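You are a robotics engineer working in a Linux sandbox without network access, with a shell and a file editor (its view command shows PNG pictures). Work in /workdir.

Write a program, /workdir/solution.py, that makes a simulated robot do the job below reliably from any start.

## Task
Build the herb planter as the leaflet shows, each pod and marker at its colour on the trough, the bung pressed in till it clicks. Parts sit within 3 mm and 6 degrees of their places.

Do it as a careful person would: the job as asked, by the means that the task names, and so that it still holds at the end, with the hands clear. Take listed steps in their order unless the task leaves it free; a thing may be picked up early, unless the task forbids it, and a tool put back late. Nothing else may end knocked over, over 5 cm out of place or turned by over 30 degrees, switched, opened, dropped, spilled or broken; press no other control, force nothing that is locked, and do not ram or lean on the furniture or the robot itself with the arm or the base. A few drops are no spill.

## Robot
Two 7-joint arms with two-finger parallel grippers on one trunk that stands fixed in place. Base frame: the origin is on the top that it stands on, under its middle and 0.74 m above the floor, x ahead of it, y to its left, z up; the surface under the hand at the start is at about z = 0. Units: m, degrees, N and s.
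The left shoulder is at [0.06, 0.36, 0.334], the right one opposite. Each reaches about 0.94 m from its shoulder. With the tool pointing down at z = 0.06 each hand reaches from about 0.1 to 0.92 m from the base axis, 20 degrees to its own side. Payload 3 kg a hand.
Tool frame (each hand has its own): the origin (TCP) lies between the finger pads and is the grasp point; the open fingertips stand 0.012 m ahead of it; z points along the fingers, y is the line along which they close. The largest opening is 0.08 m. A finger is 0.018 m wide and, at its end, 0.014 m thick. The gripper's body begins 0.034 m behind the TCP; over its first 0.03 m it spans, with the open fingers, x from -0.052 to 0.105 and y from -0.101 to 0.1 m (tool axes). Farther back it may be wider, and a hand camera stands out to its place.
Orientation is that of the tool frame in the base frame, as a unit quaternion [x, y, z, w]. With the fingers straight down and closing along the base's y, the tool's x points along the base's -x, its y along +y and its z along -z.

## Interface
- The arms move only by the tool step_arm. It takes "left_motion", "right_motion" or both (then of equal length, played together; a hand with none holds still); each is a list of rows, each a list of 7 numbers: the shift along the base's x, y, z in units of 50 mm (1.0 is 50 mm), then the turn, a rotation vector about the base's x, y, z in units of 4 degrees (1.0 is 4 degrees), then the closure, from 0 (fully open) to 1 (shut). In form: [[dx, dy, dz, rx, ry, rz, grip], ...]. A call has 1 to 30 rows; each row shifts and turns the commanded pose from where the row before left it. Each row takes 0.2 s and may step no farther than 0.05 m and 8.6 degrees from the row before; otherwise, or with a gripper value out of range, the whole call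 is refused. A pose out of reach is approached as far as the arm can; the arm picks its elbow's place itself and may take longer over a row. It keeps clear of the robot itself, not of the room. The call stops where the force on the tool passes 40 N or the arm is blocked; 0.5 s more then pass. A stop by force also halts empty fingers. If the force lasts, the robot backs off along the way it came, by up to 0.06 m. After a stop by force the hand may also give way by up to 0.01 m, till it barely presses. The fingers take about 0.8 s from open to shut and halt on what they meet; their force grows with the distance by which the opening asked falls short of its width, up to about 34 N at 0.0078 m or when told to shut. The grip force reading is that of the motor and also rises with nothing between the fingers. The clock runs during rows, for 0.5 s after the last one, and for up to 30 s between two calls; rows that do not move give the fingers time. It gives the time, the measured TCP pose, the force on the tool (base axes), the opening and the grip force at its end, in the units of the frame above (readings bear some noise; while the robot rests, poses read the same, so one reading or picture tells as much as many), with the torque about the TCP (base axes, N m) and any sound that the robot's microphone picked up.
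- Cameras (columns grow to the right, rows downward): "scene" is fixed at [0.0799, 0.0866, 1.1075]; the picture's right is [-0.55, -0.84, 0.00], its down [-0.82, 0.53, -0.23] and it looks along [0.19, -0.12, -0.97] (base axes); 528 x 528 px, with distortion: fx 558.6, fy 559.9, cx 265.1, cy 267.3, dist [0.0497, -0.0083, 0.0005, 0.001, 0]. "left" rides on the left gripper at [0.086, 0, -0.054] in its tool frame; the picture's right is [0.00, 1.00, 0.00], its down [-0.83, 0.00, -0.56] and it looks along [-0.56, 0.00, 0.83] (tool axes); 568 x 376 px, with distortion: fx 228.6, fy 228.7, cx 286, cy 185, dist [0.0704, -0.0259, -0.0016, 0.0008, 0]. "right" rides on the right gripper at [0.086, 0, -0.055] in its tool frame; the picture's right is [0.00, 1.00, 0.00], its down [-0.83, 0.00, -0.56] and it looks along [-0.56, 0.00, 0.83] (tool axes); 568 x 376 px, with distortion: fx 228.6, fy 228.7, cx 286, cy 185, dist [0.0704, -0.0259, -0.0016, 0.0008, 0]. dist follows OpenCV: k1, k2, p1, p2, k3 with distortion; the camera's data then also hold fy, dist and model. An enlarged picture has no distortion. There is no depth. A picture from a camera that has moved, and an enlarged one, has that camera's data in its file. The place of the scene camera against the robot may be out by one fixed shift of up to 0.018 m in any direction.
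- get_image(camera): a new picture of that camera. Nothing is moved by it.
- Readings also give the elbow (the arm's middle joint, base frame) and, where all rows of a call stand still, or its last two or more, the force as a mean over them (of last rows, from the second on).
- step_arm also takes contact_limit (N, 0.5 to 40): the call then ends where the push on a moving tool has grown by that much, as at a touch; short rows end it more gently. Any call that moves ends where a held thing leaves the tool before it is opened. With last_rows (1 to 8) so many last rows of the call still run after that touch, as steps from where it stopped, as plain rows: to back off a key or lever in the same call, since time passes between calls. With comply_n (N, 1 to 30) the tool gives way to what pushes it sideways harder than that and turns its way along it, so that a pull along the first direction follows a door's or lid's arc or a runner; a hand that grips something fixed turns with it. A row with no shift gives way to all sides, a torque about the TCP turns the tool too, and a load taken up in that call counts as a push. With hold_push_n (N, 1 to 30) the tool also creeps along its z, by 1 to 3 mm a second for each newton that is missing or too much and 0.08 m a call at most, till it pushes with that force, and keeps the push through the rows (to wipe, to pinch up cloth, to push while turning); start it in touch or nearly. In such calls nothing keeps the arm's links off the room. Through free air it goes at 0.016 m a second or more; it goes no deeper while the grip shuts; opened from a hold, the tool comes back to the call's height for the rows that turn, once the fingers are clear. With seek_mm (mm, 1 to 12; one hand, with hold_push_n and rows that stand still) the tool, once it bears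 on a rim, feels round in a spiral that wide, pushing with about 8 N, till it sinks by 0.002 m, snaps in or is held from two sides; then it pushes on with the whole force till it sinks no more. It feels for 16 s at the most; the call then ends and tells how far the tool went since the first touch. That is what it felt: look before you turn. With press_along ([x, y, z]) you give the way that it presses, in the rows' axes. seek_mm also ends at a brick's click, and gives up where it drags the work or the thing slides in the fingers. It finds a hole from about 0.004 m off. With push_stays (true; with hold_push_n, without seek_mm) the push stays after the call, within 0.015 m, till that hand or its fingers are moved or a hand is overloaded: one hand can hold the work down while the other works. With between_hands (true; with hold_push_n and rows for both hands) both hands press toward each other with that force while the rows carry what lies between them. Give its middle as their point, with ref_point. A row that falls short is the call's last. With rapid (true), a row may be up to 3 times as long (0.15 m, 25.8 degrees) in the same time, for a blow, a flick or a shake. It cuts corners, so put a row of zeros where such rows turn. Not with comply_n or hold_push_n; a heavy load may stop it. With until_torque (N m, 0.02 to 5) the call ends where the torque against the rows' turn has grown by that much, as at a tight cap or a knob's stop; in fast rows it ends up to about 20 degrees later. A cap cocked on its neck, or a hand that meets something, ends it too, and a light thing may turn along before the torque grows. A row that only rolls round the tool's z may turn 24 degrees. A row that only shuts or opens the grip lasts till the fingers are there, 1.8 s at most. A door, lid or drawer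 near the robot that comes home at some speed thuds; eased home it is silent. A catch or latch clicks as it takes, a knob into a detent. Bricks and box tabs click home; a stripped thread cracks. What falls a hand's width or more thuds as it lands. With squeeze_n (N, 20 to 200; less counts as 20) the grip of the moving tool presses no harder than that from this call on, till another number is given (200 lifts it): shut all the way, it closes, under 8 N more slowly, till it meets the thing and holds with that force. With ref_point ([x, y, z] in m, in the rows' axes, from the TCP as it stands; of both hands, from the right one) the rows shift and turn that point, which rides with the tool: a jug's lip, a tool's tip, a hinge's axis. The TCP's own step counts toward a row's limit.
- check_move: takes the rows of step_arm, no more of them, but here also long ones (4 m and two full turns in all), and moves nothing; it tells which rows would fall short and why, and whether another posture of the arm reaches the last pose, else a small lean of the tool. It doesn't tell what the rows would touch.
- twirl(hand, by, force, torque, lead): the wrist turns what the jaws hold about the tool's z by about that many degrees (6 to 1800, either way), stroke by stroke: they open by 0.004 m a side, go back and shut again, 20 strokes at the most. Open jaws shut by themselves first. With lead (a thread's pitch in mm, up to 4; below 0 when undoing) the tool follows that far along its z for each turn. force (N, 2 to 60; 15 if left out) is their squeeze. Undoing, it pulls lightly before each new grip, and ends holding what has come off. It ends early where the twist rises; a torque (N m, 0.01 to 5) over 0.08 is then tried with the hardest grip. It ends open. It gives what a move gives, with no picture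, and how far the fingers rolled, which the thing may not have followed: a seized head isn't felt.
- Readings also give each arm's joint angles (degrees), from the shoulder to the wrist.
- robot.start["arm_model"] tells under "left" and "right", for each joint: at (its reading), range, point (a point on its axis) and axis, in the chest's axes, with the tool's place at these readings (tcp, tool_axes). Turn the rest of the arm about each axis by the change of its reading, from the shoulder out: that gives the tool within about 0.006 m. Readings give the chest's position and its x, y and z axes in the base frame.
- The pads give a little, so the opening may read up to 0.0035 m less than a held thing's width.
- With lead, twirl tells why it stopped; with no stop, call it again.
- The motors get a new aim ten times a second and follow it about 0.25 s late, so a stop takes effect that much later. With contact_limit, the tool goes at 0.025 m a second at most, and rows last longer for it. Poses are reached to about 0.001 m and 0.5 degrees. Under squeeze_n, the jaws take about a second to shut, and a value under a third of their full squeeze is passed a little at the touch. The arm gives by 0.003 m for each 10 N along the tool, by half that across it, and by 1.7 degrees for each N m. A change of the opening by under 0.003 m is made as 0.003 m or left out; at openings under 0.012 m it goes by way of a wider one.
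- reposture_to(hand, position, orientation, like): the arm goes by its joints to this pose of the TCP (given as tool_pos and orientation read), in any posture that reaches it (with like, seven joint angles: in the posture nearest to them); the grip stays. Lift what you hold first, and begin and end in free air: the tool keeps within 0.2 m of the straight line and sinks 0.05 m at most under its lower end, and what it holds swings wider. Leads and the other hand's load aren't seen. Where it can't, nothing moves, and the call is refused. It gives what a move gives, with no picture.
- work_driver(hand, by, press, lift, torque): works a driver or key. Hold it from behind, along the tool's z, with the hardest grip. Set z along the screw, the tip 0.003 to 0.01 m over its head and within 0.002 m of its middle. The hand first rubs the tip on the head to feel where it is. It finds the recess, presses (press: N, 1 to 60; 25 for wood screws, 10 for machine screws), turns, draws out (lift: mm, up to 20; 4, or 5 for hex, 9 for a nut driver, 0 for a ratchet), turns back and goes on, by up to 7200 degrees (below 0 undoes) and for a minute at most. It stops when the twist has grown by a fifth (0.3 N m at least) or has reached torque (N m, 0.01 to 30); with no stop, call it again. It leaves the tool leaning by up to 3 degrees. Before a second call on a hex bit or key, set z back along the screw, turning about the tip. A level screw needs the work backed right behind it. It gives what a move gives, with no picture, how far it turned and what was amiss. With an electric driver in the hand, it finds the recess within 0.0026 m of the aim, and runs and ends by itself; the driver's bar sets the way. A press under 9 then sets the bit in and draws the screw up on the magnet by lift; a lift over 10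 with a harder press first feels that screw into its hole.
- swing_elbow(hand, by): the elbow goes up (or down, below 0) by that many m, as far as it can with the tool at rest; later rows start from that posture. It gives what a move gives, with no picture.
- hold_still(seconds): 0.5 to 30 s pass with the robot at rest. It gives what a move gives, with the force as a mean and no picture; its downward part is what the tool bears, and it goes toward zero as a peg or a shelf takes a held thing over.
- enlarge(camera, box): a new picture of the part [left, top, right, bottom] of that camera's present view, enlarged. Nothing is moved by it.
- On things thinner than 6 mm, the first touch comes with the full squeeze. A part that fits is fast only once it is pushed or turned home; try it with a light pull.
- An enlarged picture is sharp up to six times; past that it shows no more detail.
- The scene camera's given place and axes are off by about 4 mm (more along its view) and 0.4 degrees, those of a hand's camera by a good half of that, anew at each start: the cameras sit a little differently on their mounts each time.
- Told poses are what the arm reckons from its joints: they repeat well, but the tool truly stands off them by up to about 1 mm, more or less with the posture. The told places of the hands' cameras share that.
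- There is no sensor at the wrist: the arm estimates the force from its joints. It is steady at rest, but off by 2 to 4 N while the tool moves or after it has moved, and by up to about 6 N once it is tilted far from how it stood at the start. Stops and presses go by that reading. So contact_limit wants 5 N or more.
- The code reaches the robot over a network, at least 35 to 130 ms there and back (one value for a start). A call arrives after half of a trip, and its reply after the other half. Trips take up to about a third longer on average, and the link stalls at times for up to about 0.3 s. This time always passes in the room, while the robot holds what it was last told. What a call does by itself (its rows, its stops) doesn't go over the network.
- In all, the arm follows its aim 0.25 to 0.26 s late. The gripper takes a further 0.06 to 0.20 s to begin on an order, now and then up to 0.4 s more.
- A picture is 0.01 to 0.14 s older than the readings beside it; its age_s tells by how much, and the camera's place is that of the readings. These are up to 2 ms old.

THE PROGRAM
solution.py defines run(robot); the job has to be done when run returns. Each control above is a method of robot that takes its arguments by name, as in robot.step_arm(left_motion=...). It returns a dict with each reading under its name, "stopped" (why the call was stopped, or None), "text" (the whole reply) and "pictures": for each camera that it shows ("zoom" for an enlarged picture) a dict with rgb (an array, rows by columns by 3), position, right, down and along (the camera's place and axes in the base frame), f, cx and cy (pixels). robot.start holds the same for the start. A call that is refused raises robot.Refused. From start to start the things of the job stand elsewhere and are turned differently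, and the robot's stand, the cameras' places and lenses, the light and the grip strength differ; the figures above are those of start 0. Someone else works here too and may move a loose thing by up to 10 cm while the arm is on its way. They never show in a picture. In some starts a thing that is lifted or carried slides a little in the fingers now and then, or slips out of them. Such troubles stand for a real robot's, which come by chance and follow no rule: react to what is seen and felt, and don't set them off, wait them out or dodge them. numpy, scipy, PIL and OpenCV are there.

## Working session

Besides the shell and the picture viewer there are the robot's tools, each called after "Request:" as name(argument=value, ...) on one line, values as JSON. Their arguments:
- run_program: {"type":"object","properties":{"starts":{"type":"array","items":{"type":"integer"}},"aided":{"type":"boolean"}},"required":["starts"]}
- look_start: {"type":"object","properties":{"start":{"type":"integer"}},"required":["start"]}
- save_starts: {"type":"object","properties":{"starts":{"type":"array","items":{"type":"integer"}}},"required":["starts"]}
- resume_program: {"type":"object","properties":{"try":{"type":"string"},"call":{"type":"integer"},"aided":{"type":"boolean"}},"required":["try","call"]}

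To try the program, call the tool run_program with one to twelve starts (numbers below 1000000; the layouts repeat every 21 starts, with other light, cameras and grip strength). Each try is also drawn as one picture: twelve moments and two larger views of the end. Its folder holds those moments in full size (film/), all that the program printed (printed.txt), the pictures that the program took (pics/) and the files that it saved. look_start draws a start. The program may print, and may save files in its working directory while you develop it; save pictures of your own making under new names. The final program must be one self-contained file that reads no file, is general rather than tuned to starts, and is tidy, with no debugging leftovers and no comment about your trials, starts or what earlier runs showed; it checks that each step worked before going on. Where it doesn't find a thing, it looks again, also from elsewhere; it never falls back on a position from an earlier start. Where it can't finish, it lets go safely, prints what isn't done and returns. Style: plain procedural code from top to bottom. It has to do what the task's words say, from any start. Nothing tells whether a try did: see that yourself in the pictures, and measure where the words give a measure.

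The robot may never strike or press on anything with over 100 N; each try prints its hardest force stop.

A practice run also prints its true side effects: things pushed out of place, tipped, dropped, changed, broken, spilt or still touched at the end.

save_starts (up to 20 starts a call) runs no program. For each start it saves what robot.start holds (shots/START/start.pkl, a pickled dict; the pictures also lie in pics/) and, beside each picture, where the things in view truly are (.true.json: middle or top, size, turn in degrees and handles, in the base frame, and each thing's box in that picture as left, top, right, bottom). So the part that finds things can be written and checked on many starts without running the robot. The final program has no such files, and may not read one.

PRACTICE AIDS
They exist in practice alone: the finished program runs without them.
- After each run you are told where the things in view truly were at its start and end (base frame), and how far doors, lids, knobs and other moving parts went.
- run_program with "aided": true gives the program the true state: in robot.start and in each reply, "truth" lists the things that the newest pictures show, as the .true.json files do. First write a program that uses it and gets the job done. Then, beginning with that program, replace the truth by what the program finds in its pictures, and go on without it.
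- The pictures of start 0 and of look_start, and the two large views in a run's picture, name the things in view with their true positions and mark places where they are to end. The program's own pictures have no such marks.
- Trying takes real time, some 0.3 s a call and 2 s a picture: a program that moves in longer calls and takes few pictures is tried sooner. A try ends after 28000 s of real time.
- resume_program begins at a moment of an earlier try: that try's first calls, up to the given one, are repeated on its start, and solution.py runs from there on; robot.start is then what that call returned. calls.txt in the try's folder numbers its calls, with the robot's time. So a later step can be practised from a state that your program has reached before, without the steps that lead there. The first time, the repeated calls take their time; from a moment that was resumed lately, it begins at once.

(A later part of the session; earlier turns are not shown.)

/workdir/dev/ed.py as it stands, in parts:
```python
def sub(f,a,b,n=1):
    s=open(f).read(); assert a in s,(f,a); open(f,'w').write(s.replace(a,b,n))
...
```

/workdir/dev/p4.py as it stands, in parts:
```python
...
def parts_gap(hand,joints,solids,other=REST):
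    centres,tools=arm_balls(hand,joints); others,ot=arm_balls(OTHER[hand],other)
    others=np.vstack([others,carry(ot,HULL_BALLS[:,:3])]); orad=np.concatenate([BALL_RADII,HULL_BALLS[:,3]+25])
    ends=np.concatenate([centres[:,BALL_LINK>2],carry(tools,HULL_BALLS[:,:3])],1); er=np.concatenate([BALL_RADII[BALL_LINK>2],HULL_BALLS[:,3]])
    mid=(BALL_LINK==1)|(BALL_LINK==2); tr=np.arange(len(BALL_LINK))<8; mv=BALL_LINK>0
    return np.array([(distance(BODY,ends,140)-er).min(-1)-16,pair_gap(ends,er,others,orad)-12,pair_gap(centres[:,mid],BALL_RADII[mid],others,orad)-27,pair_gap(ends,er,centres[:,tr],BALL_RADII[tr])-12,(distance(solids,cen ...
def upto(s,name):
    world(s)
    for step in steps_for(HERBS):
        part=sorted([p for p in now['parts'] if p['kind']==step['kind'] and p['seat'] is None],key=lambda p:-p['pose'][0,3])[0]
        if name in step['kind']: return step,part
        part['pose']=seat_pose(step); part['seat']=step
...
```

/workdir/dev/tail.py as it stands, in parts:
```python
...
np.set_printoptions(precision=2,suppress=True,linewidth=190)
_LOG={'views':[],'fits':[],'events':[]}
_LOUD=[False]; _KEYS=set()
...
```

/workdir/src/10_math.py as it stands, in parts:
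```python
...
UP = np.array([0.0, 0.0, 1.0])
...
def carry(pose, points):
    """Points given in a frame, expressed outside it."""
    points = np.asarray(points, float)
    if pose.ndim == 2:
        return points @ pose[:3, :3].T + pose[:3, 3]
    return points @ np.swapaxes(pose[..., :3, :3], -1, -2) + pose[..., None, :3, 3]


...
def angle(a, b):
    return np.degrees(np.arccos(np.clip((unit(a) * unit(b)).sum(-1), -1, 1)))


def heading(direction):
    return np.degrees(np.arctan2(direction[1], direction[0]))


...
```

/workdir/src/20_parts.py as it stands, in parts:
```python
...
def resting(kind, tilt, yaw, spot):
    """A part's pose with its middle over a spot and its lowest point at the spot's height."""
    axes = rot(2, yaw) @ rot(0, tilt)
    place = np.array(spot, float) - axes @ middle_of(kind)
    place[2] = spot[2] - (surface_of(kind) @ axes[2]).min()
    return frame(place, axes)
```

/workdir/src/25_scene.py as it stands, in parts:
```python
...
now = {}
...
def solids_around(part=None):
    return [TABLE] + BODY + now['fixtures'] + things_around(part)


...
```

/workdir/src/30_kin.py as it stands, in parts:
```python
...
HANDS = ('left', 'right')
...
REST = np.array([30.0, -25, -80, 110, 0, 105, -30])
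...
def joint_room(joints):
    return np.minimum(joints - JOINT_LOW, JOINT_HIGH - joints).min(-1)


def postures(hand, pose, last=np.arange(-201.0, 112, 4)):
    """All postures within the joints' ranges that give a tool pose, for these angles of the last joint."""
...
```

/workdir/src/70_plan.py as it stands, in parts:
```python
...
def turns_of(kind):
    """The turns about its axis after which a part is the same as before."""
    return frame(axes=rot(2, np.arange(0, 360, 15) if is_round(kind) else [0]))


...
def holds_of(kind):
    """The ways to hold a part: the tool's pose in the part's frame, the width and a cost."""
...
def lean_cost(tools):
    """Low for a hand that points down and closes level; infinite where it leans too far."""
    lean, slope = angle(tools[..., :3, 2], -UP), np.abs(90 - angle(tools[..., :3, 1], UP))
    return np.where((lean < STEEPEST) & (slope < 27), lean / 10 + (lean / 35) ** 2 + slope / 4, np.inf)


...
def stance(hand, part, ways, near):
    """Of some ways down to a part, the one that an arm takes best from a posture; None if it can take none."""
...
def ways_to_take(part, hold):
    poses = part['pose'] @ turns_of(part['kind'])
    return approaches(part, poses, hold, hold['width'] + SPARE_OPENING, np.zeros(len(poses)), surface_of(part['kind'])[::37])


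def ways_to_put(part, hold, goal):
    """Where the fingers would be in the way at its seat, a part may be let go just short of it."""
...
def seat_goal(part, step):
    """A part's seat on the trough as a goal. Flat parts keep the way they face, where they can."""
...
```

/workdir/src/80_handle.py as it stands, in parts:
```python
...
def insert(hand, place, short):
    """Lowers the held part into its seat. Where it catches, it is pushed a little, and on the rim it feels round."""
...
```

```bash
cd /workdir && cat src/80_handle.py src/90_run.py
```

```text
# ---------------------------------------------------------------- taking and placing

GENTLE_GRIP, FIRM_GRIP = 20, 200
TOUCH = 7
LIGHT_PUSH, BUNG_PUSH = 10, 30


def box_of(part):
    return carry(part['pose'], corners_of(part['kind']))


def lose(part, why):
    part.update({'last seen': carry(part['pose'], middle_of(part['kind'])), 'pose': None, 'seat': None, 'sought': False})
    raise Setback('the %s %s' % (part['kind'], why))


def check_held(hand):
    """Makes sure by the opening that a hand still has the part that it took, if any."""
    part = now['held'][hand]
    if part is None:
        return
    part['pose'] = tool_of(hand) @ part['in hand']
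    if opening_of(hand) < part['width'] - (2 if part['width'] < 16 else part['width'] / 2):
        now['held'][hand] = None
        lose(part, 'has slipped out of the fingers')


def go_to(hand, joints):
    there = travel(hand, joints)
    play(hand, [np.zeros(6)] * (1 if there else 5))
    check_held(hand)
    if not there:
        raise Setback('the %s arm found no free way' % hand)


def come_down(hand, tool, way, height):
    """Lines the tool up with a pose where it is, then comes down along a way to a height over it, slowly at the end.
    Gives how far above that height it has ended, as after a touch."""
    start = aim_of(hand)
    above = max(height, (start[:3, 3] - tool[:3, 3]) @ way)
    stops = [start] + [shifted(tool, way * level) for level in (above, min(above, max(height, 7)), height)]
    rows = [row for one, two, stride in zip(stops, stops[1:], (5, 4.5, 1.5)) for row in rows_to(one, two, stride)]
    play(hand, rows + [np.zeros(6)], contact_limit=TOUCH + 2)
    check_held(hand)
    miss = (tool_of(hand) - stops[-1])[:3, 3]
    if np.linalg.norm(miss) > 3.2:
        now['missed'][hand].append(start)
        raise Setback('the %s hand was held up on its way down' % hand)
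    return miss @ way


def rise(hand):
    """Takes a hand, with what it holds, straight up until it is clear of everything."""
    scene = scene_for(hand)
    tools = np.array([shifted(tool_of(hand), height * UP) for height in range(0, 260, 10)])
    clear = ball_gap(scene['solids'], tools, scene['balls']) > 19
    if not clear[0]:
        top = tools[clear.argmax() if clear.any() else 12]
        slow = shifted(tools[0], UP * min(18, top[2, 3] - tools[0][2, 3]))
        play(hand, rows_to(tools[0], slow, 6) + rows_to(slow, top, 15) + [np.zeros(6)])


def refit(views, part, spreads):
    """Corrects a loose part's pose from close views; if the last one does not show it there, it counts as lost."""
    score, pose = grounded(views, part, *rated(views, part, part['pose'], spreads))
    if min(score, rated(views[-1:], part, pose, [[0.5] * 6])[0]) < 0.8 * LIKELY:
        lose(part, 'is not where it was')
    part['pose'] = levelled(part['kind'], pose)


def take(plan):
    """Looks at a part from above, then from nearer, grips it and lifts it."""
    part, hand, hold = plan['part'], plan['hand'], plan['hold']
    kind = part['kind']
    set_jaws(hand, hold['width'] + SPARE_OPENING)
    go_to(hand, plan['joints'])
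    pose, way, views = plan['pose'], unit((plan['top'] - plan['tool'])[:3, 3]), []
    for height, spreads in ((24, [[6, 6, 2, 5, 5, 8], [2, 2, 1.5, 4, 4, 3]]), (0, [[1.5, 1.5, 1.5, 3, 3, 2]])):
        views.append(close_up(hand, box_of(part), 6 + height / 2))
        refit(views, part, spreads)
        pose = spun_like(kind, part['pose'], pose)
        tool = pose @ hold['tool']
        balls = np.vstack([PALM_BALLS, finger_balls(opening_of(hand))])
        if np.linalg.norm((tool - plan['tool'])[:3, 3]) > 12 or ball_gap(solids_around(part), tool, balls) < -1.5:
            raise Setback('the %s has to be taken another way' % kind)
        if come_down(hand, tool, way, height) > 0.8 and not height:
            play(hand, [np.append(0.8 * way, np.zeros(3)), np.zeros(6)])
    set_jaws(hand, 0, squeeze_n=FIRM_GRIP if kind in ('plate', 'bar', 'post', 'bung') else GENTLE_GRIP)
    if not -4 < opening_of(hand) - hold['width'] < 2:
        set_jaws(hand, max(opening_of(hand), hold['width']) + SPARE_OPENING)
        now['missed'][hand].append(plan['top'])
        raise Setback('the fingers did not close on the %s' % kind)
    in_hand = inverse(tool_of(hand)) @ pose
    in_hand[1, 3] -= carry(in_hand, hold['tool'][:3, 3])[1]
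    part.update({'in hand': in_hand, 'gripped': in_hand, 'width': opening_of(hand), 'bound for': plan['goal']['step']})
    now['held'][hand] = part
    rise(hand)


def look_in_hand(hand, views):
    """Measures how the part sits in the fingers: as it was gripped, unless the pictures show that it has slid."""
    part, tool = now['held'][hand], tool_of(hand)
    fits = []
    for spreads in ([[0.8, 0.6, 0.8, 0.6, 0.5, 0.6]], [[5, 1, 7, 2, 12, 3], [1.5, 0.6, 1.5, 1, 3, 1]]):
        pose = tool @ part['gripped']
        for spread in spreads:
            pose, score, _ = fit(views, part['kind'], pose, spread, [], tool, 0.15)
        fits.append((score, pose))
    slid = fits[1][0] > 1.12 * fits[0][0]
    score, part['pose'] = fits[int(slid)]
    part['in hand'] = inverse(tool) @ part['pose']
    if slid:
        part['gripped'] = part['in hand']
    return score


def track_trough(views, part):
    """Corrects the trough's pose from close views round a part; tells whether they show it."""
    hiders = [solid for other in now['parts'] if other['pose'] is not None
              for solid in placed(other['pose'], solids_of(other['kind']))]
    pose, score = now['trough'], 0
    pivot = frame([*part['pose'][:2, 3], TOP], pose[:3, :3])
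    for spread in ([3, 3, 1, 0.1, 0.1, 1], [0.7, 0.7, 0.7, 0.1, 0.1, 0.3]):
        pose, score, _ = fit(views, 'trough', pose, spread, hiders, pivot, 0.15)
    if score > LIKELY:
        set_trough(pose)
    return score > LIKELY


def look_at_trough(views, part):
    """Gives how the trough's pose has changed; if it has gone from its place, it is sought anew."""
    before = now['trough']
    if not track_trough(views, part):
        regain_trough()
        raise Setback('the trough was not where it had been')
    return now['trough'] @ inverse(before)


def peer_past(hand):
    """Measures the trough from a little aside, for a held part that hides it; gives how it has changed."""
    aside = np.append(-55 * now['trough'][:3, 1], np.zeros(3))
    play(hand, [aside / 4] * 4 + [np.zeros(6)] * 2)
    check_held(hand)
    change = look_at_trough([close_up(hand, carry(now['trough'], corners_of('trough')))], now['held'][hand])
    play(hand, [-aside / 4] * 4 + [np.zeros(6)] * 2)
    check_held(hand)
    return change


def line_up(hand, pose, step):
    """Looks at the held part and its seat, comes down to just over the rim, and looks again until the part stands
    square over it. Gives the part's pose at the seat as it is seen from there."""
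    part = now['held'][hand]
    kind, planned = part['kind'], part['in hand']
    depth = depth_of(kind) if step else 0
    if step and kind == 'bar':
        pose = peer_past(hand) @ pose
    for look in range(4):
        views = [close_up(hand, box_of(part))]
        seat_shows = step and kind != 'bar'
        if seat_shows:
            views.append(close_up(hand, carry(pose, [(x, y, depth + z) for x in (-30, 30) for y in (-30, 30) for z in (0, 20)])))
        look_in_hand(hand, views)
        if seat_shows:
            pose = look_at_trough(views, part) @ pose
        if np.linalg.norm(turn_between(planned, part['in hand'])) > 6:
            raise Setback('the %s has turned in the fingers' % kind)
        pose = spun_like(kind, pose, part['pose'])
        askew = np.linalg.norm(turn_between(part['pose'], pose))
        if look and askew < 0.3 + 0.15 * look and np.linalg.norm((pose - part['pose'])[:2, 3]) < 2:
            break
        come_down(hand, pose @ inverse(part['in hand']), UP, depth + 5)
    return pose


def sink(hand, place):
    """Takes the TCP over a place, then down to it until it touches, slowly at both ends; gives how far short it is."""
    start = aim_of(hand)
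    over = frame([*place[:2], start[2, 3]], start[:3, :3])
    way = max(0, start[2, 3] - place[2] + 1.5)
    stops = [shifted(over, -UP * depth) for depth in (0, min(9, way), max(min(9, way), way - 6), way)]
    rows = rows_to(start, over, 2)
    for upper, lower, stride in zip(stops, stops[1:], (1, 3.5, 1)):
        rows += rows_to(upper, lower, stride)
    play(hand, rows + [np.zeros(6)], contact_limit=TOUCH)
    check_held(hand)
    return tool_of(hand)[2, 3] - place[2]


def insert(hand, place, short):
    """Lowers the held part into its seat. Where it catches, it is pushed a little, and on the rim it feels round."""
    kind = now['held'][hand]['kind']
    depth = depth_of(kind)
    wanted, allowed = (depth - 2, depth - 2) if kind == 'bung' else (short + 1.5, short + max(2, depth / 7))
    left = sink(hand, place)
    if left > wanted:
        play(hand, [np.zeros(6)] * 6, hold_push_n=LIGHT_PUSH, press_along=[0, 0, -1])
        left = sink(hand, np.append(aim_of(hand)[:2, 3], place[2]))
    if left > allowed:
        play(hand, [np.zeros(6)] * 3, hold_push_n=LIGHT_PUSH, seek_mm=3, press_along=[0, 0, -1])
        left = sink(hand, np.append(aim_of(hand)[:2, 3], place[2]))
    if left > allowed:
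        raise Setback('the %s stuck %.0f mm short of its seat' % (kind, left))


def let_go(hand):
    part = now['held'][hand]
    set_jaws(hand, part['width'] + SPARE_OPENING)
    now['held'][hand] = None
    rise(hand)
    part['pose'] = levelled(part['kind'], settled(part))


def put(hand, goal):
    """Carries the held part over its goal, lines it up, lowers it until it sits, and lets go."""
    part, step = now['held'][hand], goal['step']
    kind = part['kind']
    hold = {'tool': inverse(part['in hand']), 'width': part['width']}
    chosen = stance(hand, part, ways_to_put(part, hold, goal), joints_of(hand))
    if chosen is None:
        raise Setback('the %s cannot be put there as it is held' % kind)
    go_to(hand, chosen['joints'])
    short = chosen['pose'][2, 3] - seat_pose(step)[2, 3] if step else 0
    pose = line_up(hand, shifted(chosen['pose'], -short * UP), step)
    place = pose[:3, 3] - tool_of(hand)[:3, :3] @ part['in hand'][:3, 3]
    now['heard'] = ''
    if step:
        insert(hand, place, short)
    else:
        sink(hand, place)
    let_go(hand)
    if step:
        part.update(pose=levelled(kind, pose), seat=step)


def set_down(hand):
    """Frees a hand of its part: on a free spot, or failing that on whatever is under it."""
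    part = now['held'][hand]
    for tilt in sorted(RESTS[family(part['kind'])], key=lambda rest: abs(rest - tilt_of(part['pose']))) * 2:
        if now['held'][hand]:
            attempt(put, hand, spot_goal(part, tilt))
    if now['held'][hand]:
        sink(hand, tool_of(hand)[:3, 3] - UP * box_of(part)[:, 2].min())
        let_go(hand)


def attempt(action, *arguments):
    """Gives an action's result, or None after a setback, from which the hands back off."""
    try:
        return action(*arguments)
    except Setback as setback:
        print('Setback: %s.' % setback)
        for hand in HANDS:
            rise(hand)
        return None


def press_home(part):
    """Presses the bung with the shut fingertips until it clicks."""
    hold = {'tool': frame([0, 0, corners_of('bung')[-1, 2] + depth_of('bung') + 14], DOWN), 'width': -SPARE_OPENING}
    ways = ways_to_take(part, hold)
    options = [dict(chosen, hand=hand) for hand in HANDS for chosen in [stance(hand, part, ways, joints_of(hand))] if chosen]
    if not options:
        raise Setback('the bung cannot be reached')
    chosen = min(options, key=lambda option: option['cost'])
    hand, home = chosen['hand'], chosen['tool'][:3, 3] - UP * (depth_of('bung') + 2)
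    set_jaws(hand, 0, squeeze_n=GENTLE_GRIP)
    go_to(hand, chosen['joints'])
    come_down(hand, chosen['tool'], UP, 3)
    sink(hand, home)
    play(hand, [np.zeros(6)] * 12, hold_push_n=BUNG_PUSH, press_along=[0, 0, -1])
    left = tool_of(hand)[2, 3] - home[2]
    rise(hand)
    if abs(left) > (3 if 'snap' in now['heard'] or 'click' in now['heard'] else 1.2):
        raise Setback('the bung has not clicked home')
    return True


def seated_pose(views, part):
    """How well some views show a part that has been put on its seat, and its pose there."""
    track_trough(views, part)
    fits = []
    for spreads in ([[1.2, 1.2, 1.2, 1.5, 1.5, 1]], [[4, 4, 7, 7, 7, 2], [1.5, 1.5, 1.5, 2, 2, 1]]):
        pose = part['pose']
        for spread in spreads:
            pose, score, _ = fit(views, part['kind'], pose, spread, solids_around(part))
        fits.append((score, pose))
    return fits[int(fits[1][0] > 1.25 * fits[0][0])]


def confirm(part):
    """Checks in a picture that a part sits at its seat, and in case of doubt from other sides."""
    hand = min(HANDS, key=lambda hand: np.linalg.norm((tool_of(hand) - part['pose'])[:3, 3]))
    score, pose = seated_pose([close_up(hand, box_of(part), 25)], part)
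    views = []
    for bearing in (0, 90, -90):
        if score > LIKELY and sits_at(part['seat'], pose):
            return True
        if aim_camera(hand, box_of(part).mean(0), bearing, 30, 130 + span_of(part['kind']), 50):
            views.append(close_up(hand, box_of(part), 25))
            score, pose = seated_pose(views, part)
    if score < LIKELY:
        lose(part, 'does not show at its seat')
    if not sits_at(part['seat'], pose):
        part.update(pose=levelled(part['kind'], pose), seat=None)
        raise Setback('the %s does not sit right' % part['kind'])
    return True
# ---------------------------------------------------------------- the job

def steps_for(herbs):
    """The leaflet's steps in their order: the kind of part and its place on the trough."""
    pots = [(k * PITCH, 8) for k in (-1, 0, 1)]
    steps = ([('plate', (0, 8))] + [('basket', pot) for pot in pots] + [(herb + ' pod', pot) for herb, pot in zip(herbs, pots)]
             + [('dome', pot) for pot in pots] + [(herb + ' marker', (pot[0], -39)) for herb, pot in zip(herbs, pots)]
             + [('bung', (-121, -30)), ('tube', (121, -30)), ('float', (121, -30)), ('post', (148, 8)), ('post', (-148, 8)),
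                ('bar', (0, 8))])
    return [{'kind': kind, 'place': place} for kind, place in steps]


def parts_for(step):
    """The loose parts that could serve a step, after a search for any that have gone missing."""
    for part in lost_parts():
        if not part['sought']:
            search(part)
    parts = [part for part in now['parts'] if part['kind'] == step['kind'] and part['seat'] is None]
    if all(part['pose'] is None for part in parts) and not search(parts[0]):
        raise Setback('the %s is nowhere to be seen' % step['kind'])
    return [part for part in parts if part['pose'] is not None]


def move_part(plan):
    """Takes a part and puts it at its goal; if that fails three times, it is set down."""
    part, hand, step = plan['part'], plan['hand'], plan['goal']['step']
    take(plan)
    for _ in range(3):
        if now['held'][hand]:
            attempt(put, hand, seat_goal(part, step) if step else plan['goal'])
    if now['held'][hand]:
        set_down(hand)


def bring_part(step):
    """Makes one move toward having a part at a step's seat, unless one has already fallen into place."""
    parts = parts_for(step)
    for part in parts:
        if sits_at(step, part['pose']):
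            part['seat'] = step
            return
    plan = plan_step(step, parts)
    if plan is None:
        lose(parts[0], 'cannot be taken as it seems to lie')
    move_part(plan)


def try_step(step):
    """One go at a step; tells whether it is done."""
    if all(part['seat'] != step for part in now['parts']):
        bring_part(step)
    for part in now['parts']:
        if part['seat'] == step and part['kind'] == 'bung':
            return any(attempt(press_home, part) for _ in range(3)) or lose(part, 'does not go home')
        if part['seat'] == step:
            return confirm(part)
    return False


def do_step(step):
    return any(attempt(try_step, step) for _ in range(10))


def build(steps):
    """Does the steps in their order as far as it can; gives those that are left."""
    for number, step in enumerate(steps):
        if not do_step(step):
            return steps[number:]
    return []


def finish(left):
    """Frees and parks the hands, and tells what is left to do."""
    for hand in HANDS:
        if now['held'][hand]:
            attempt(set_down, hand)
        rise(hand)
        travel(hand, REST)
    print('Not done: %s.' % ', '.join(step['kind'] for step in left) if left else 'The planter is built.')


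def begin(robot):
    now.clear()
    now.update({'robot': robot, 'trough': None, 'fixtures': UNSEEN, 'lens': robot.start['pictures'], 'heard': '',
                'missed': {hand: [] for hand in HANDS}})
    for name, first in (('closure', 0), ('held', None), ('camera fix', np.eye(4)),
                        ('tool offset', np.zeros(3)), ('colour cast', np.zeros(2))):
        now[name] = dict.fromkeys(HANDS, first)
    now['parts'] = [{'kind': step['kind'], 'pose': None, 'seat': None, 'bound for': None, 'sought': True,
                     'last seen': np.array([330.0, -90, 0])} for step in steps_for(HERBS)]
    note(robot.start)
    now['aim'] = {hand: tool_of(hand) for hand in HANDS}


def run(robot):
    begin(robot)
    travel('right', REST)
    herbs = survey() or survey()
    if herbs is None:
        print('The trough or its labels could not be made out.')
    finish(build(steps_for(herbs)) if herbs else steps_for(HERBS))
```

```bash
cd /workdir && cat dev/ed.py dev/sum.sh dev/kind.py dev/p4.py dev/p9.py dev/pall.sh dev/lib.py; ls runs/029_start11 | head -20
```

```text
def sub(f,a,b,n=1):
    s=open(f).read(); assert a in s,(f,a); open(f,'w').write(s.replace(a,b,n))
def cut(f,a,b,new):
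    s=open(f).read(); i=s.index(a); j=s.index(b,i) if b else len(s); open(f,'w').write(s[:i]+new+s[j:])
#!/bin/bash
# anomalies of runs
for d in "$@"; do f=$d/debug.txt; [ -f $f ] || f=$d/printed.txt; echo "--- $d"; grep -E "Setback|STAGE|NO PLAN|search|found|regain|set down|glide|reposture|push moved|OFF|limit|left the tool|thud|Error|out of reach|LOST|Not done" $f | grep -v "push moved .* 30\.\|F .* 29\.\|F .* 30\." | cut -c1-${W:-170}; done
import sys,glob,os,re
kind=sys.argv[1]; pat=sys.argv[2]
for d in sys.argv[3:]:
    f=d+'/debug.txt' if os.path.exists(d+'/debug.txt') else d+'/printed.txt'; on=False; print('---',d)
    for l in open(f):
        if '==' in l: on=kind in l
        if on and re.search(pat,l): print(re.sub(r' +',' ',l.rstrip())[:150])
exec(open('/workdir/dev/p1.py').read().split("if __name__")[0])
def parts_gap(hand,joints,solids,other=REST):
    centres,tools=arm_balls(hand,joints); others,ot=arm_balls(OTHER[hand],other)
    others=np.vstack([others,carry(ot,HULL_BALLS[:,:3])]); orad=np.concatenate([BALL_RADII,HULL_BALLS[:,3]+25])
    ends=np.concatenate([centres[:,BALL_LINK>2],carry(tools,HULL_BALLS[:,:3])],1); er=np.concatenate([BALL_RADII[BALL_LINK>2],HULL_BALLS[:,3]])
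    mid=(BALL_LINK==1)|(BALL_LINK==2); tr=np.arange(len(BALL_LINK))<8; mv=BALL_LINK>0
    return np.array([(distance(BODY,ends,140)-er).min(-1)-16,pair_gap(ends,er,others,orad)-12,pair_gap(centres[:,mid],BALL_RADII[mid],others,orad)-27,pair_gap(ends,er,centres[:,tr],BALL_RADII[tr])-12,(distance(solids,centres[:,mv],110)-BALL_RADII[mv]).min(-1)]).T
def upto(s,name):
    world(s)
    for step in steps_for(HERBS):
        part=sorted([p for p in now['parts'] if p['kind']==step['kind'] and p['seat'] is None],key=lambda p:-p['pose'][0,3])[0]
        if name in step['kind']: return step,part
        part['pose']=seat_pose(step); part['seat']=step
if __name__=='__main__':
    step,part=upto(int(sys.argv[1]),sys.argv[2]); S=solids_around(part); R=[]
    for hold in holds_of(part['kind']):
        if hold['cost']>float(sys.argv[3]): continue
        for w in ways_to_take(part,hold):
            for h in HANDS:
                J=postures(h,w[3],np.arange(-197.,108,6)); J=J[joint_room(J)>6]
                if not len(J): continue
                G=parts_gap(h,J,S); k=G.min(1).argmax(); tr=follow(h,J[k],[shifted(w[3],(w[2]-w[3])[:3,3]*x) for x in (1/3,2/3,1)])
                g2=parts_gap(h,tr,S).min(0) if tr is not None else np.full(5,-99)
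                R.append((min(G[k].min(),g2.min()),h,'tau%.0f lean%.0f yaw%.0f zdir%.0f up%.0f'%(angle(hold['tool'][:3,2],-UP),angle(w[2][:3,2],-UP),heading(w[2][:3,0]),heading(-w[2][:3,2]),(w[3]-w[2])[2,3]),G[k].round(),g2.round(),J[k].round()))
    for h in HANDS:
        for r in sorted([r for r in R if r[1]==h],key=lambda r:-r[0])[:6]: print(*r[1:])
exec(open('/workdir/dev/p4.py').read().split("if __name__=='__main__':\n    step")[0])
for a in sys.argv[1:]:
    s,name=a.split(':'); step,part=upto(int(s),name)
    if name=='basket':
        for p,st in zip(sorted([p for p in now['parts'] if p['kind']=='basket'],key=lambda p:tilt_of(p['pose']))[:2],steps_for(HERBS)[1:]): p.update(pose=seat_pose(st),seat=st)
        step=steps_for(HERBS)[3]
    for k in range(5):
        t0=time.time(); plan=plan_step(step,parts_for(step))
        if not plan: print(a,'NONE'); break
        part=plan['part']; ch=stance(plan['hand'],part,ways_to_put(part,plan['hold'],plan['goal']),plan['joints'])
        print(s,part['kind'],'t%.0f'%tilt_of(part['pose']),desc(plan),'| put c%.0f lean%.0f yaw%.0f z%.1f'%(ch['cost'],angle(ch['tool'][:3,2],-UP),heading(ch['tool'][:3,0]),ch['pose'][2,3]),'' if plan['goal']['step'] else 'STAGE t%.0f %s'%(tilt_of(ch['pose']),carry(inverse(now['mat']),ch['pose'][:3,3]).round()),'%.1fs'%(time.time()-t0),flush=True)
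        if plan['goal']['step']: break
        part['pose']=ch['pose']; part['pose']=levelled(part['kind'],settled(part))
cd /workdir; export OMP_NUM_THREADS=1 OPENBLAS_NUM_THREADS=1
(python3 dev/p1.py 0 1 3 4 5 6 > dev/pa.txt 2>&1 &  python3 dev/p1.py 8 9 11 12 14 17 > dev/pb.txt 2>&1; wait); cat dev/pa.txt dev/pb.txt | awk '{c=0; for(i=1;i<=NF;i++) if($i ~ /^c[0-9]+$/){c=substr($i,2)+0; break}} c>'$1' || /NONE|STAGE|Error/' | cut -c1-150
import glob,pickle,sys,time
sys.path.insert(0,'/workdir/dev')
from show import grid
for _f in sorted(glob.glob('/workdir/src/*.py')): exec(compile(open(_f).read(),_f,'exec'))
np.set_printoptions(precision=2,suppress=True,linewidth=170)
STARTS=[0,1,3,4,5,6,8,9,11,12,14,17]
def reset():
    now.clear(); now['colour cast']={h:np.zeros(2) for h in HANDS}; now['parts']=[]; now['camera fix']={h:np.eye(4) for h in HANDS}
    now.update(trough=None,fixtures=[],held={h:None for h in HANDS},missed={h:[] for h in HANDS})
def prep(v):
    v['smooth']=cv2.GaussianBlur(np.float32(v['rgb']),(0,0),0.7); return v
def survey_of(s):
    V,t=pickle.load(open(f'/workdir/runs/012_start{s}/survey.pkl','rb'))
    return [prep(v) for p in V for v in p],t
def kind_of(n):
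    for a,b in (('basil','green'),('thyme','purple'),('chives','yellow')):
        if a in n: return n.replace(a,b)
    return n.split()[-1]
def draw(v,items,hiders=(),flip=True,scale=1):
    im=cv2.resize(v['rgb'][:,:,::-1].copy(),None,fx=scale,fy=scale,interpolation=cv2.INTER_CUBIC)
    for kind,pose in items:
        eye=camera_of(v)[:3,3]; P,T,N,C=outline(kind,pose,eye)
        P=P[(P-eye)@camera_of(v)[:3,2]>10]
        if len(P): P=P[~hidden(list(hiders)+hand_solids(v['tool'],v['opening']),eye,P)]
        for a in (project(v,P)+.5)*scale-.5:
            if abs(a).max()<5000: cv2.circle(im,(int(a[0]*16),int(a[1]*16)),14,(255,0,255),-1,cv2.LINE_AA,4)
    return im[::-1,::-1].copy() if flip else im
def pv(p): return np.concatenate([p[:3,3],[angle(p[:3,2],UP),heading(p[:3,0])]])
def load_run(d):
    d=d if d.startswith('runs') else glob.glob('/workdir/runs/'+d+'*')[0]
    L=pickle.load(open(d+'/log.pkl','rb')); L['files']=sorted(glob.glob(d+'/pics/*_zoom.png'),key=lambda f:int(f.split('/')[-1].split('_')[0])); return L
def view_of(L,i):
    v=dict(L['views'][i]); v['rgb']=cv2.imread(L['files'][i])[:,:,::-1].copy(); v['id']=i; return prep(v)
def restore(L,e):
    reset(); now.update(pickle.loads(pickle.dumps(e['state']))); return [view_of(L,i) for i in e['views']],now['parts'][e['idx']]
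def label(im,t): cv2.putText(im,t,(5,18),0,.55,(0,255,255),2); return im
calls.txt
film
film.png
log.pkl
pics
printed.txt
solution.py
```

```bash
cd /workdir && cat dev/p1.py; python3 - <<'P'
import sys; sys.path.insert(0,'dev')
from ed import *
sub('dev/tail.py',"_LOG={'views'","""import builtins as _bi
_DBG=open('debug.txt','w')
def print(*a,**k):
    _bi.print(*a,file=_DBG,flush=True)
    if str(a[0]).startswith(('Not done','The planter','Traceback','The trough')): _bi.print(*a)
_LOG={'views'""")
sub('src/80_handle.py',"slid = fits[1][0] > 1.12 * fits[0][0]","slid = fits[1][0] > max(1.35 * fits[0][0], fits[0][0] + 0.15)")
P
grep -n -A60 "marker" runs/029_start11/printed.txt | cut -c1-170 | sed -n '1,5p;60,130p'
```

```text
exec(open('/workdir/dev/lib.py').read())
def world(s):
    reset(); now.update(pickle.load(open(f'dev/world{s}.pkl','rb')))
    for p in now['parts']: p.update({'sought':True,'seat':None,'bound for':None})
    now['readings']={h+'_joint angles':REST for h in HANDS}
def desc(plan):
    H=plan['hold']['tool']; return '%s c%.0f lean%.0f yaw%.0f tau%.0f up%.0f'%(plan['hand'][0],plan['cost'],angle(plan['tool'][:3,2],-UP),heading(plan['tool'][:3,0]),angle(H[:3,2],-UP),(plan['top']-plan['tool'])[2,3])
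if __name__=='__main__':
  for s in (map(int,sys.argv[1:]) if sys.argv[1:] else STARTS):
    world(s); t00=time.time()
    for step in steps_for(HERBS):
        for k in range(4):
            t0=time.time()
            plan=plan_step(step,parts_for(step)); part=plan and plan['part']
            if not plan:
                print(s,'NONE',step['kind']); part=[p for p in now['parts'] if p['kind']==step['kind'] and p['seat'] is None][0]; part['pose']=seat_pose(step); part['seat']=step; break
            ch=stance(plan['hand'],part,ways_to_put(part,plan['hold'],plan['goal']),plan['joints'])
            print(s,part['kind'],'t%.0f'%tilt_of(part['pose']),desc(plan),'| put c%.0f lean%.0f yaw%.0f z%.1f up%.0f'%(ch['cost'],angle(ch['tool'][:3,2],-UP),heading(ch['tool'][:3,0]),ch['pose'][2,3],(ch['top']-ch['tool'])[2,3]),'' if plan['goal']['step'] else 'STAGE t%.0f %s'%(tilt_of(ch['pose']),carry(inverse(now['mat']),ch['pose'][:3,3]).round()),'%.1fs'%(time.time()-t0),flush=True)
            part['pose']=levelled(part['kind'],ch['pose'])
            if plan['goal']['step']: part['pose']=seat_pose(step); part['seat']=step; break
            part['pose']=levelled(part['kind'],settled(part))
    print(s,'total',time.time()-t00)
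2:    plate 0.69 | basket 0.50 | basket 0.47 | basket 0.50 t25 | green pod 0.52 | purple pod 0.57 | yellow pod 0.65 | dome 0.64 | dome 0.55 | dome 0.50 | green marker 0.7
3-[  38  16] == plate: left cost 9 lean 0 yaw -178 at [ 238. -143.    9.    0.  -88.]  (0s)
4-[  81  17]    refit 0.78 (was 0.69) [ 0.2   0.31 -1.33] tilt 0.0 free 0.78/0.1
5-[  86  18]    refit 0.80 (was 0.69) [-0.02  0.02 -0.03] tilt 0.1 free 0.80/0.2
6-[  94  18]    held 23.0 [-0.01 -0.36 -0.42  0.04  0.03 -0.2 ]
61-[ 283  49]    refit 0.62 (was 0.52) [ 0.87 -0.18  1.16] tilt 0.0 free 0.62/0.2
62-[ 288  50]    refit 0.70 (was 0.52) [-0.24  0.1  -1.09] tilt 0.0 free 0.70/0.2
--
138:[ 519  96] == green marker: right cost 14 lean 7 yaw -178 at [289. 149.  10.   0. -88.]  (0s)
139-[ 526  97]    refit 0.56 (was 0.76) [ 1.1   1.53 -0.79] tilt 0.0 free 0.56/1.1
140-[ 531  98]    refit 0.67 (was 0.76) [0.05 0.08 0.08] tilt 0.0 free 0.67/1.3
141-[ 539  98]    held 33.9 [-0.02 -0.27  0.05  0.07  0.03  0.25]
142-[ 542 100]    in hand 0.58 bottom [-1.99  0.84  0.59] top [1.41 0.57 0.28] turn [-0.47 -4.26 -1.4 ]
143-[ 542 100]    trough 0.73 [-0.39  0.87 -0.36  0.04]
144-[ 546 102]    in hand 0.63 bottom [-0.19 -0.02  0.02] top [-0.07  0.05  0.01] turn [ 0.06 -0.15 -0.34]
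145-[ 546 102]    trough 0.67 [-0.04  0.17  0.08 -0.06]
146-[ 549 102]      stopped: stopped in row 10 (right hand): touch 
147-[ 549 102]    sink left 15.4 F [-0.9 -0.8  1.6] off [-0.05  0.61] at [-66.61 -39.05  71.42] open 33.9
148-[ 550 102]    push moved [0.1 0.  0. ] F [-2.5 -1.6  9.6]
149-[ 552 102]      stopped: stopped in row 5 (right hand): touch 
150-[ 552 102]    sink left 15.3 F [-1.8 -0.7  1. ] off [0.1 0.1] at [-66.63 -38.86  71.32] open 33.9
151-[ 557 102]      stopped: stopped in row 3 (right hand): it sank and bears again, or is held from two sides {'the right tool went since the first touch': [0.0009, -0.0
152-[ 557 102]    push moved [  1.2  -1.  -10.5] F [-1.4 -1.4  0. ]
153-[ 558 102]      stopped: stopped in row 5 (right hand): touch 
154-[ 558 102]    sink left 4.5 F [-1.9 -1.2  0.1] off [-0.1  0.1] at [-65.86 -36.77  60.52] open 33.9
155:Setback: the green marker stuck 5 mm short of its seat.
156-[ 563 104]    in hand 0.55 bottom [ 0.59  0.03 -0.36] top [ 0.29 -0.05 -0.35] turn [-0.08  0.38  0.29]
157-[ 563 104]    trough 0.73 [ 0.09 -0.33  0.17  0.01]
158-[ 567 106]    in hand 0.63 bottom [-0.11 -0.01  0.06] top [-0.06 -0.01  0.06] turn [-0.02 -0.07 -0.32]
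159-[ 567 106]    trough 0.65 [-0.04  0.35 -0.29 -0.03]
160-[ 570 106]      stopped: stopped in row 9 (right hand): touch 
161-[ 570 106]    sink left 15.8 F [-0.9 -0.5  0.4] off [0.21 0.13] at [-66.11 -38.77  71.81] open 33.9
162-[ 571 106]    push moved [ 0.5  0.3 -0.1] F [-2.4 -3.   9.9]
163-[ 573 106]      stopped: stopped in row 5 (right hand): touch 
164-[ 573 106]    sink left 15.5 F [-2.2  0.1  0.6] off [0.2 0.1] at [-66.49 -38.06  71.51] open 33.9
165-[ 578 106]      stopped: stopped in row 3 (right hand): it sank and bears again, or is held from two sides {'the right tool went since the first touch': [0.0011, -0.0
166-[ 578 106]    push moved [ 0.8 -0.5 -7.7] F [-1.2 -0.3  2.5]
167-[ 579 106]      stopped: stopped in row 5 (right hand): touch 
168-[ 579 106]    sink left 7.7 F [-0.7 -0.8  2.4] off [0. 0.] at [-65.81 -36.58  63.7 ] open 33.9
169:Setback: the green marker stuck 8 mm short of its seat.
170-[ 583 108]    in hand 0.55 bottom [ 1.17 -0.01 -0.62] top [ 0.62 -0.06 -0.58] turn [-0.05  0.69  0.3 ]
171-[ 583 108]    trough 0.74 [ 0.13 -0.14  0.27  0.06]
172-[ 587 110]    in hand 0.64 bottom [-0.31  0.01  0.05] top [-0.19 -0.    0.04] turn [-0.03 -0.16 -0.22]
173-[ 587 110]    trough 0.65 [-0.28 -0.04 -0.18 -0.  ]
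174-[ 590 110]      stopped: stopped in row 10 (right hand): touch 
175-[ 590 110]    sink left 15.5 F [-2.2 -0.6  1.6] off [0.53 0.32] at [-66.34 -38.46  71.48] open 33.9
176-[ 592 110]    push moved [ 0.6  0.4 -0.7] F [ 0.3 -1.6  4.3]
177-[ 594 110]      stopped: stopped in row 6 (right hand): touch 
178-[ 594 110]    sink left 10.9 F [-0.8 -0.8  0.4] off [ 0.3 -0.4] at [-66.36 -37.25  66.87] open 33.9
179-[ 597 110]      stopped: stopped in row 3 (right hand): it sank and bears again, or is held from two sides {'the right tool went since the first touch': [-0.0009, 0.0
180-[ 597 110]    push moved [-1.6 -0.2 -6.1] F [-2.6 -1.9  3.7]
181-[ 599 110]      stopped: stopped in row 5 (right hand): touch 
182-[ 599 110]    sink left 3.9 F [-0.9 -0.3  2.7] off [-0.1  0.1] at [-66.11 -38.58  59.85] open 33.9
183:Setback: the green marker stuck 4 mm short of its seat.
184-[ 601 110] set down
185-[ 608 111]    in hand 0.75 bottom [-1.05 -0.06  0.3 ] top [-0.61  0.09  0.27] turn [ 0.2  -0.55  0.19]
186-[ 614 112]    in hand 0.71 bottom [-0.09  0.01  0.01] top [-0.05 -0.04  0.01] turn [-0.07 -0.05  0.03]
187-[ 617 112]    sink left -1.2 F [-0.9 -1.1  1.4] off [ 0.11 -0.34] at [282.33  39.13   9.67] open 33.9
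188:[ 621 112] == green marker: right cost 9 lean 0 yaw 90 at [ 403. -417.    9.    0.  180.]  (0s)
189-[ 625 113]    refit 0.33 (was 0.76) [-0.51 -3.05 -0.97] tilt 5.7 free 0.33/5.7
190-[ 630 114]    refit 0.32 (was 0.76) [-0.09  2.5   0.45] tilt 0.1 free 0.32/6.4
191:Setback: the fingers did not close on the green marker.
192:[ 641 114] == green marker: right cost 12 lean 0 yaw -90 at [ 402. -418.    8.    0.  180.]  (0s)
193-[ 649 115]    refit 0.04 (was 0.76) [-0.18  6.43  1.66] tilt 0.0 free 0.04/1.8
194:Setback: the green marker is not where it was.
195:[ 649 115] search green marker [ 401.91 -417.8    31.38]
196-[ 655 119]   found (array([ 400.56, -413.78,   16.62,   96.43,   -2.32]), '0.51')
197:[ 655 119] == green marker: right cost 85 lean 7 yaw 88 at [ 401. -414.   17.   96.   -2.] STAGE (2s)
198-[ 667 120]    refit 0.67 (was 0.51) [ 1.4   1.31 -3.04] tilt 93.7 free 0.67/93.0
199-[ 672 121]    refit 0.70 (was 0.51) [ 0.19 -0.16 -0.39] tilt 94.0 free 0.70/92.6
200-[ 675 121]      stopped: stopped in row 11 (right hand): touch 
201-[ 682 121]    held 33.0 [-0.15 -2.51  0.11 -0.04  0.22 -0.06]
202-[ 685 122]    in hand 0.91 bottom [-0.72  0.81  2.1 ] top [-0.69  0.7   0.55] turn [ 0.23 -1.93  0.14]
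203-[ 691 123]    in hand 0.87 bottom [-0.29  0.    0.58] top [-0.27 -0.07  0.09] turn [ 0.21 -0.61  0.1 ]
204-[ 692 124]    in hand 0.87 bottom [-0.01  0.01 -0.01] top [-0.01 -0.03  0.02] turn [-0.04  0.04  0.04]
205-[ 695 124]    sink left -0.7 F [-2.2 -1.5  4.5] off [ 0.08 -0.16] at [329.97  59.59  12.25] open 33.0
```

```bash
cd /workdir && export OMP_NUM_THREADS=1 OPENBLAS_NUM_THREADS=1 && cat > dev/p10.py <<'P'
exec(open('/workdir/dev/p4.py').read().split("if __name__=='__main__':\n    step")[0])
step,part=upto(int(sys.argv[1]),sys.argv[2]); kind=part['kind']
part['pose']=resting(kind,90,float(sys.argv[3]),carry(now['mat'],[float(sys.argv[4]),float(sys.argv[5]),10]))
print(part['pose'][:3,3],now['trough'][:3,3])
goal=seat_goal(part,step)
for hold in holds_of(kind):
    starts=part['pose']@turns_of(kind)
    b=lean_cost(starts@hold['tool']).min()+lean_cost(goal['poses']@hold['tool']).min()
    if b==np.inf: continue
    T=ways_to_take(part,hold); P=ways_to_put(part,hold,goal) if T else []
    if not T: continue
    s=''
    for h in HANDS:
        a=stance(h,part,T,REST); b=stance(h,part,P,REST) if P else None
        s+=' %s take %s put %s'%(h,a and round(a['cost']),b and round(b['cost']))
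    print('tau %.0f c%.1f'%(angle(hold['tool'][:3,2],-UP),hold['cost']),len(T),len(P),s)
P
python3 dev/p10.py 11 "green marker" 0 282 39
```

```text
[ 401.5  -396.08   12.34] [ 352.08 -138.73    0.18]
tau 60 c6.0 1 1  left take None put None right take 11 put None
tau 60 c6.0 1 1  left take None put None right take 11 put None
tau 52 c6.0 1 1  left take None put None right take 12 put None
tau 45 c6.0 1 1  left take None put None right take 12 put None
```

```bash
cd /workdir && export OMP_NUM_THREADS=1 OPENBLAS_NUM_THREADS=1 && cat >> dev/p10.py <<'P'
    S=solids_around(part)
    for w in P:
        print('   lean %.0f yaw %.0f'%(angle(w[2][:3,2],-UP),heading(w[2][:3,0])),w[2][:3,3],w[2][:3,2],w[2][:3,0],'up',(w[3]-w[2])[2,3])
        for h in HANDS:
            J=postures(h,w[3],np.arange(-197.,108,6)); n=len(J); J=J[joint_room(J)>6]
            if not len(J): print('    ',h,'no postures',n); continue
            G=parts_gap(h,J,S); k=G.min(1).argmax(); print('    ',h,len(J),G[k].round(),J[k].round())
P
python3 dev/p10.py 11 "green marker" 0 282 39
```

```text
[ 401.5  -396.08   12.34] [ 352.08 -138.73    0.18]
tau 60 c6.0 1 1  left take None put None right take 11 put None
   lean 60 yaw 2 [298.74 -74.51  93.29] [ 0.86  0.03 -0.5 ] [0.5  0.02 0.87] up 69.99991043170283
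     left 29 [ 12. 111. 270. 210.  28.] [118.  16. -43. 140. -78.  49. -35.]
     right 29 [ 12. 268. 252.  25.  -7.] [ -18.  -82.   88.  157. -101.  -24.    7.]
tau 60 c6.0 1 1  left take None put None right take 11 put None
   lean 60 yaw -178 [298.74 -74.51  93.29] [ 0.86  0.03 -0.5 ] [-0.5  -0.02 -0.87] up 69.99991043170283
     left 11 [-18. 111. 254. 116. -24.] [-15. -88. 107. 142.  56.  29.  55.]
     right 33 [ 12. 268. 252.  25.  -7.] [ -18.  -82.   88.  157. -101.  -24. -173.]
tau 52 c6.0 1 1  left take None put None right take 12 put None
   lean 52 yaw -178 [299.   -74.5   94.85] [ 0.79  0.03 -0.61] [-0.61 -0.02 -0.79] up 69.99991043170286
     left 16 [-17. 113. 249. 112. -29.] [-15. -92. 104. 141.  69.  38.  43.]
     right 45 [ 26. 270. 253.  31. -20.] [ 158.   70.  -95.  156. -104.  -22. -179.]
tau 45 c6.0 1 1  left take None put None right take 12 put None
   lean 45 yaw -178 [299.45 -74.48  96.37] [ 0.71  0.03 -0.71] [-0.71 -0.03 -0.71] up 69.99991043170283
     left 21 [  1. 121. 252. 172. -18.] [151.  37. -79. 146. -25.  18. 103.]
     right 41 [ 30. 272. 260.  63. -22.] [ 154.   57.  -97.  152. -118.  -19. -173.]
```

```bash
cd /workdir && export OMP_NUM_THREADS=1 OPENBLAS_NUM_THREADS=1 && cat dev/g7.py; grep -h -B1 -A3 "robot's body" runs/029_start4/printed.txt | head -20 | cut -c1-200; tail -5 runs/029_start4/calls.txt | cut -c1-200
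```

```text
exec(open('/workdir/dev/lib.py').read())
import re,json
for d in sorted(glob.glob('runs/02[7-9]_*')+glob.glob('runs/0[3-9]*')):
    try: L=load_run(d)
    except Exception: continue
    seen=[]
    for n,text,_ in L['events']:
        m=re.search(r'(left|right) hand out of reach.*',text)
        if not m: continue
        h=m.group(1); g=lambda h:np.array(json.loads(re.search(h+r'_joint angles: (.*)',text).group(1))); q,o=g(h),g(OTHER[h])
        if any(np.abs(q-s).max()<4 for s in seen): continue
        seen.append(q); c,t=arm_balls(h,q); hull=carry(t,HULL_BALLS[:,:3])
        print(d[5:],h,q,t[:3,3].round(),'self %.0f'%self_gap(h,q[None],o)[0],m.group(0)[-75:])
        G=np.array([distance([b],c,300)-BALL_RADII for b in BODY]); G[:,BALL_LINK<2]=300; i,j=np.unravel_index(G.argmin(),G.shape); print('   link',BALL_LINK[j],c[j].round(),'body',i,G.min().round())
        G=np.array([distance([b],hull,300)-HULL_BALLS[:,3] for b in BODY]); i,j=np.unravel_index(G.argmin(),G.shape); print('   hull',HULL_BALLS[j],hull[j].round(),'body',i,G.min().round())
        oc,_=arm_balls(OTHER[h],o); G=np.linalg.norm(c[:,None]-oc,axis=-1)-BALL_RADII[:,None]-BALL_RADII; i,j=np.unravel_index(G.argmin(),G.shape); print('   arms',BALL_LINK[i],BALL_LINK[j],G.min().round(),'other',o)
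[ 601 110]    refit 0.69 (was 0.85) [-0.    0.07  0.68] tilt 0.1 free 0.69/1.0
[ 603 110]      stopped: None {'right hand out of reach, approached as far as the arm can': "row 4 (row 4: the arm would meet the robot's body; short by 0.003 m and 0.0 degrees)"}
Setback: the right hand was held up on its way down.
[ 605 110] == yellow marker: right cost 41 lean 15 yaw 0 at [200. 208.  10.   0. -90.]  (1s)
[ 609 111]    refit 0.57 (was 0.85) [-0.3  -0.36 -0.73] tilt 0.1 free 0.57/0.6
[ 614 112]    refit 0.68 (was 0.85) [0.01 0.23 0.4 ] tilt 0.1 free 0.68/0.8
[ 616 112]      stopped: None {'right hand out of reach, approached as far as the arm can': "row 5 (row 5: the arm would meet the robot's body; short by 0.004 m and 0.0 degrees)"}
Setback: the right hand was held up on its way down.
[ 618 112] == yellow marker: right cost 41 lean 15 yaw 0 at [200. 208.  10.   0. -90.]  (1s)
[ 622 113]    refit 0.55 (was 0.85) [ 0.08 -0.   -0.46] tilt 0.1 free 0.55/0.6
[ 627 114]    refit 0.72 (was 0.85) [-0.03  0.05  0.18] tilt 0.1 free 0.72/0.8
[ 629 114]      stopped: None {'right hand out of reach, approached as far as the arm can': "row 4 (row 4: the arm would meet the robot's body; short by 0.004 m and 0.0 degrees)"}
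Setback: the right hand was held up on its way down.
[ 631 114] == yellow marker: right cost 41 lean 15 yaw 0 at [200. 208.  10.   0. -90.]  (1s)
[ 635 115]    refit 0.57 (was 0.85) [ 0.05 -0.14 -0.07] tilt 0.1 free 0.57/0.6
[ 640 116]    refit 0.70 (was 0.85) [-0.03  0.1   0.46] tilt 0.1 free 0.70/0.9
[ 642 116]      stopped: None {'right hand out of reach, approached as far as the arm can': "row 4 (row 4: the arm would meet the robot's body; short by 0.004 m and 0.0 degrees)"}
Setback: the right hand was held up on its way down.
[ 644 116] == yellow marker: right cost 41 lean 15 yaw 0 at [200. 208.  10.   0. -90.]  (1s)
[ 648 117]    refit 0.57 (was 0.85) [-0.2   0.09 -0.39] tilt 0.1 free 0.57/0.6
391 719.5 s step_arm
392 721.5 s step_arm
393 723.1 s reposture_to
394 726.1 s reposture_to
395 728.9 s reposture_to
```

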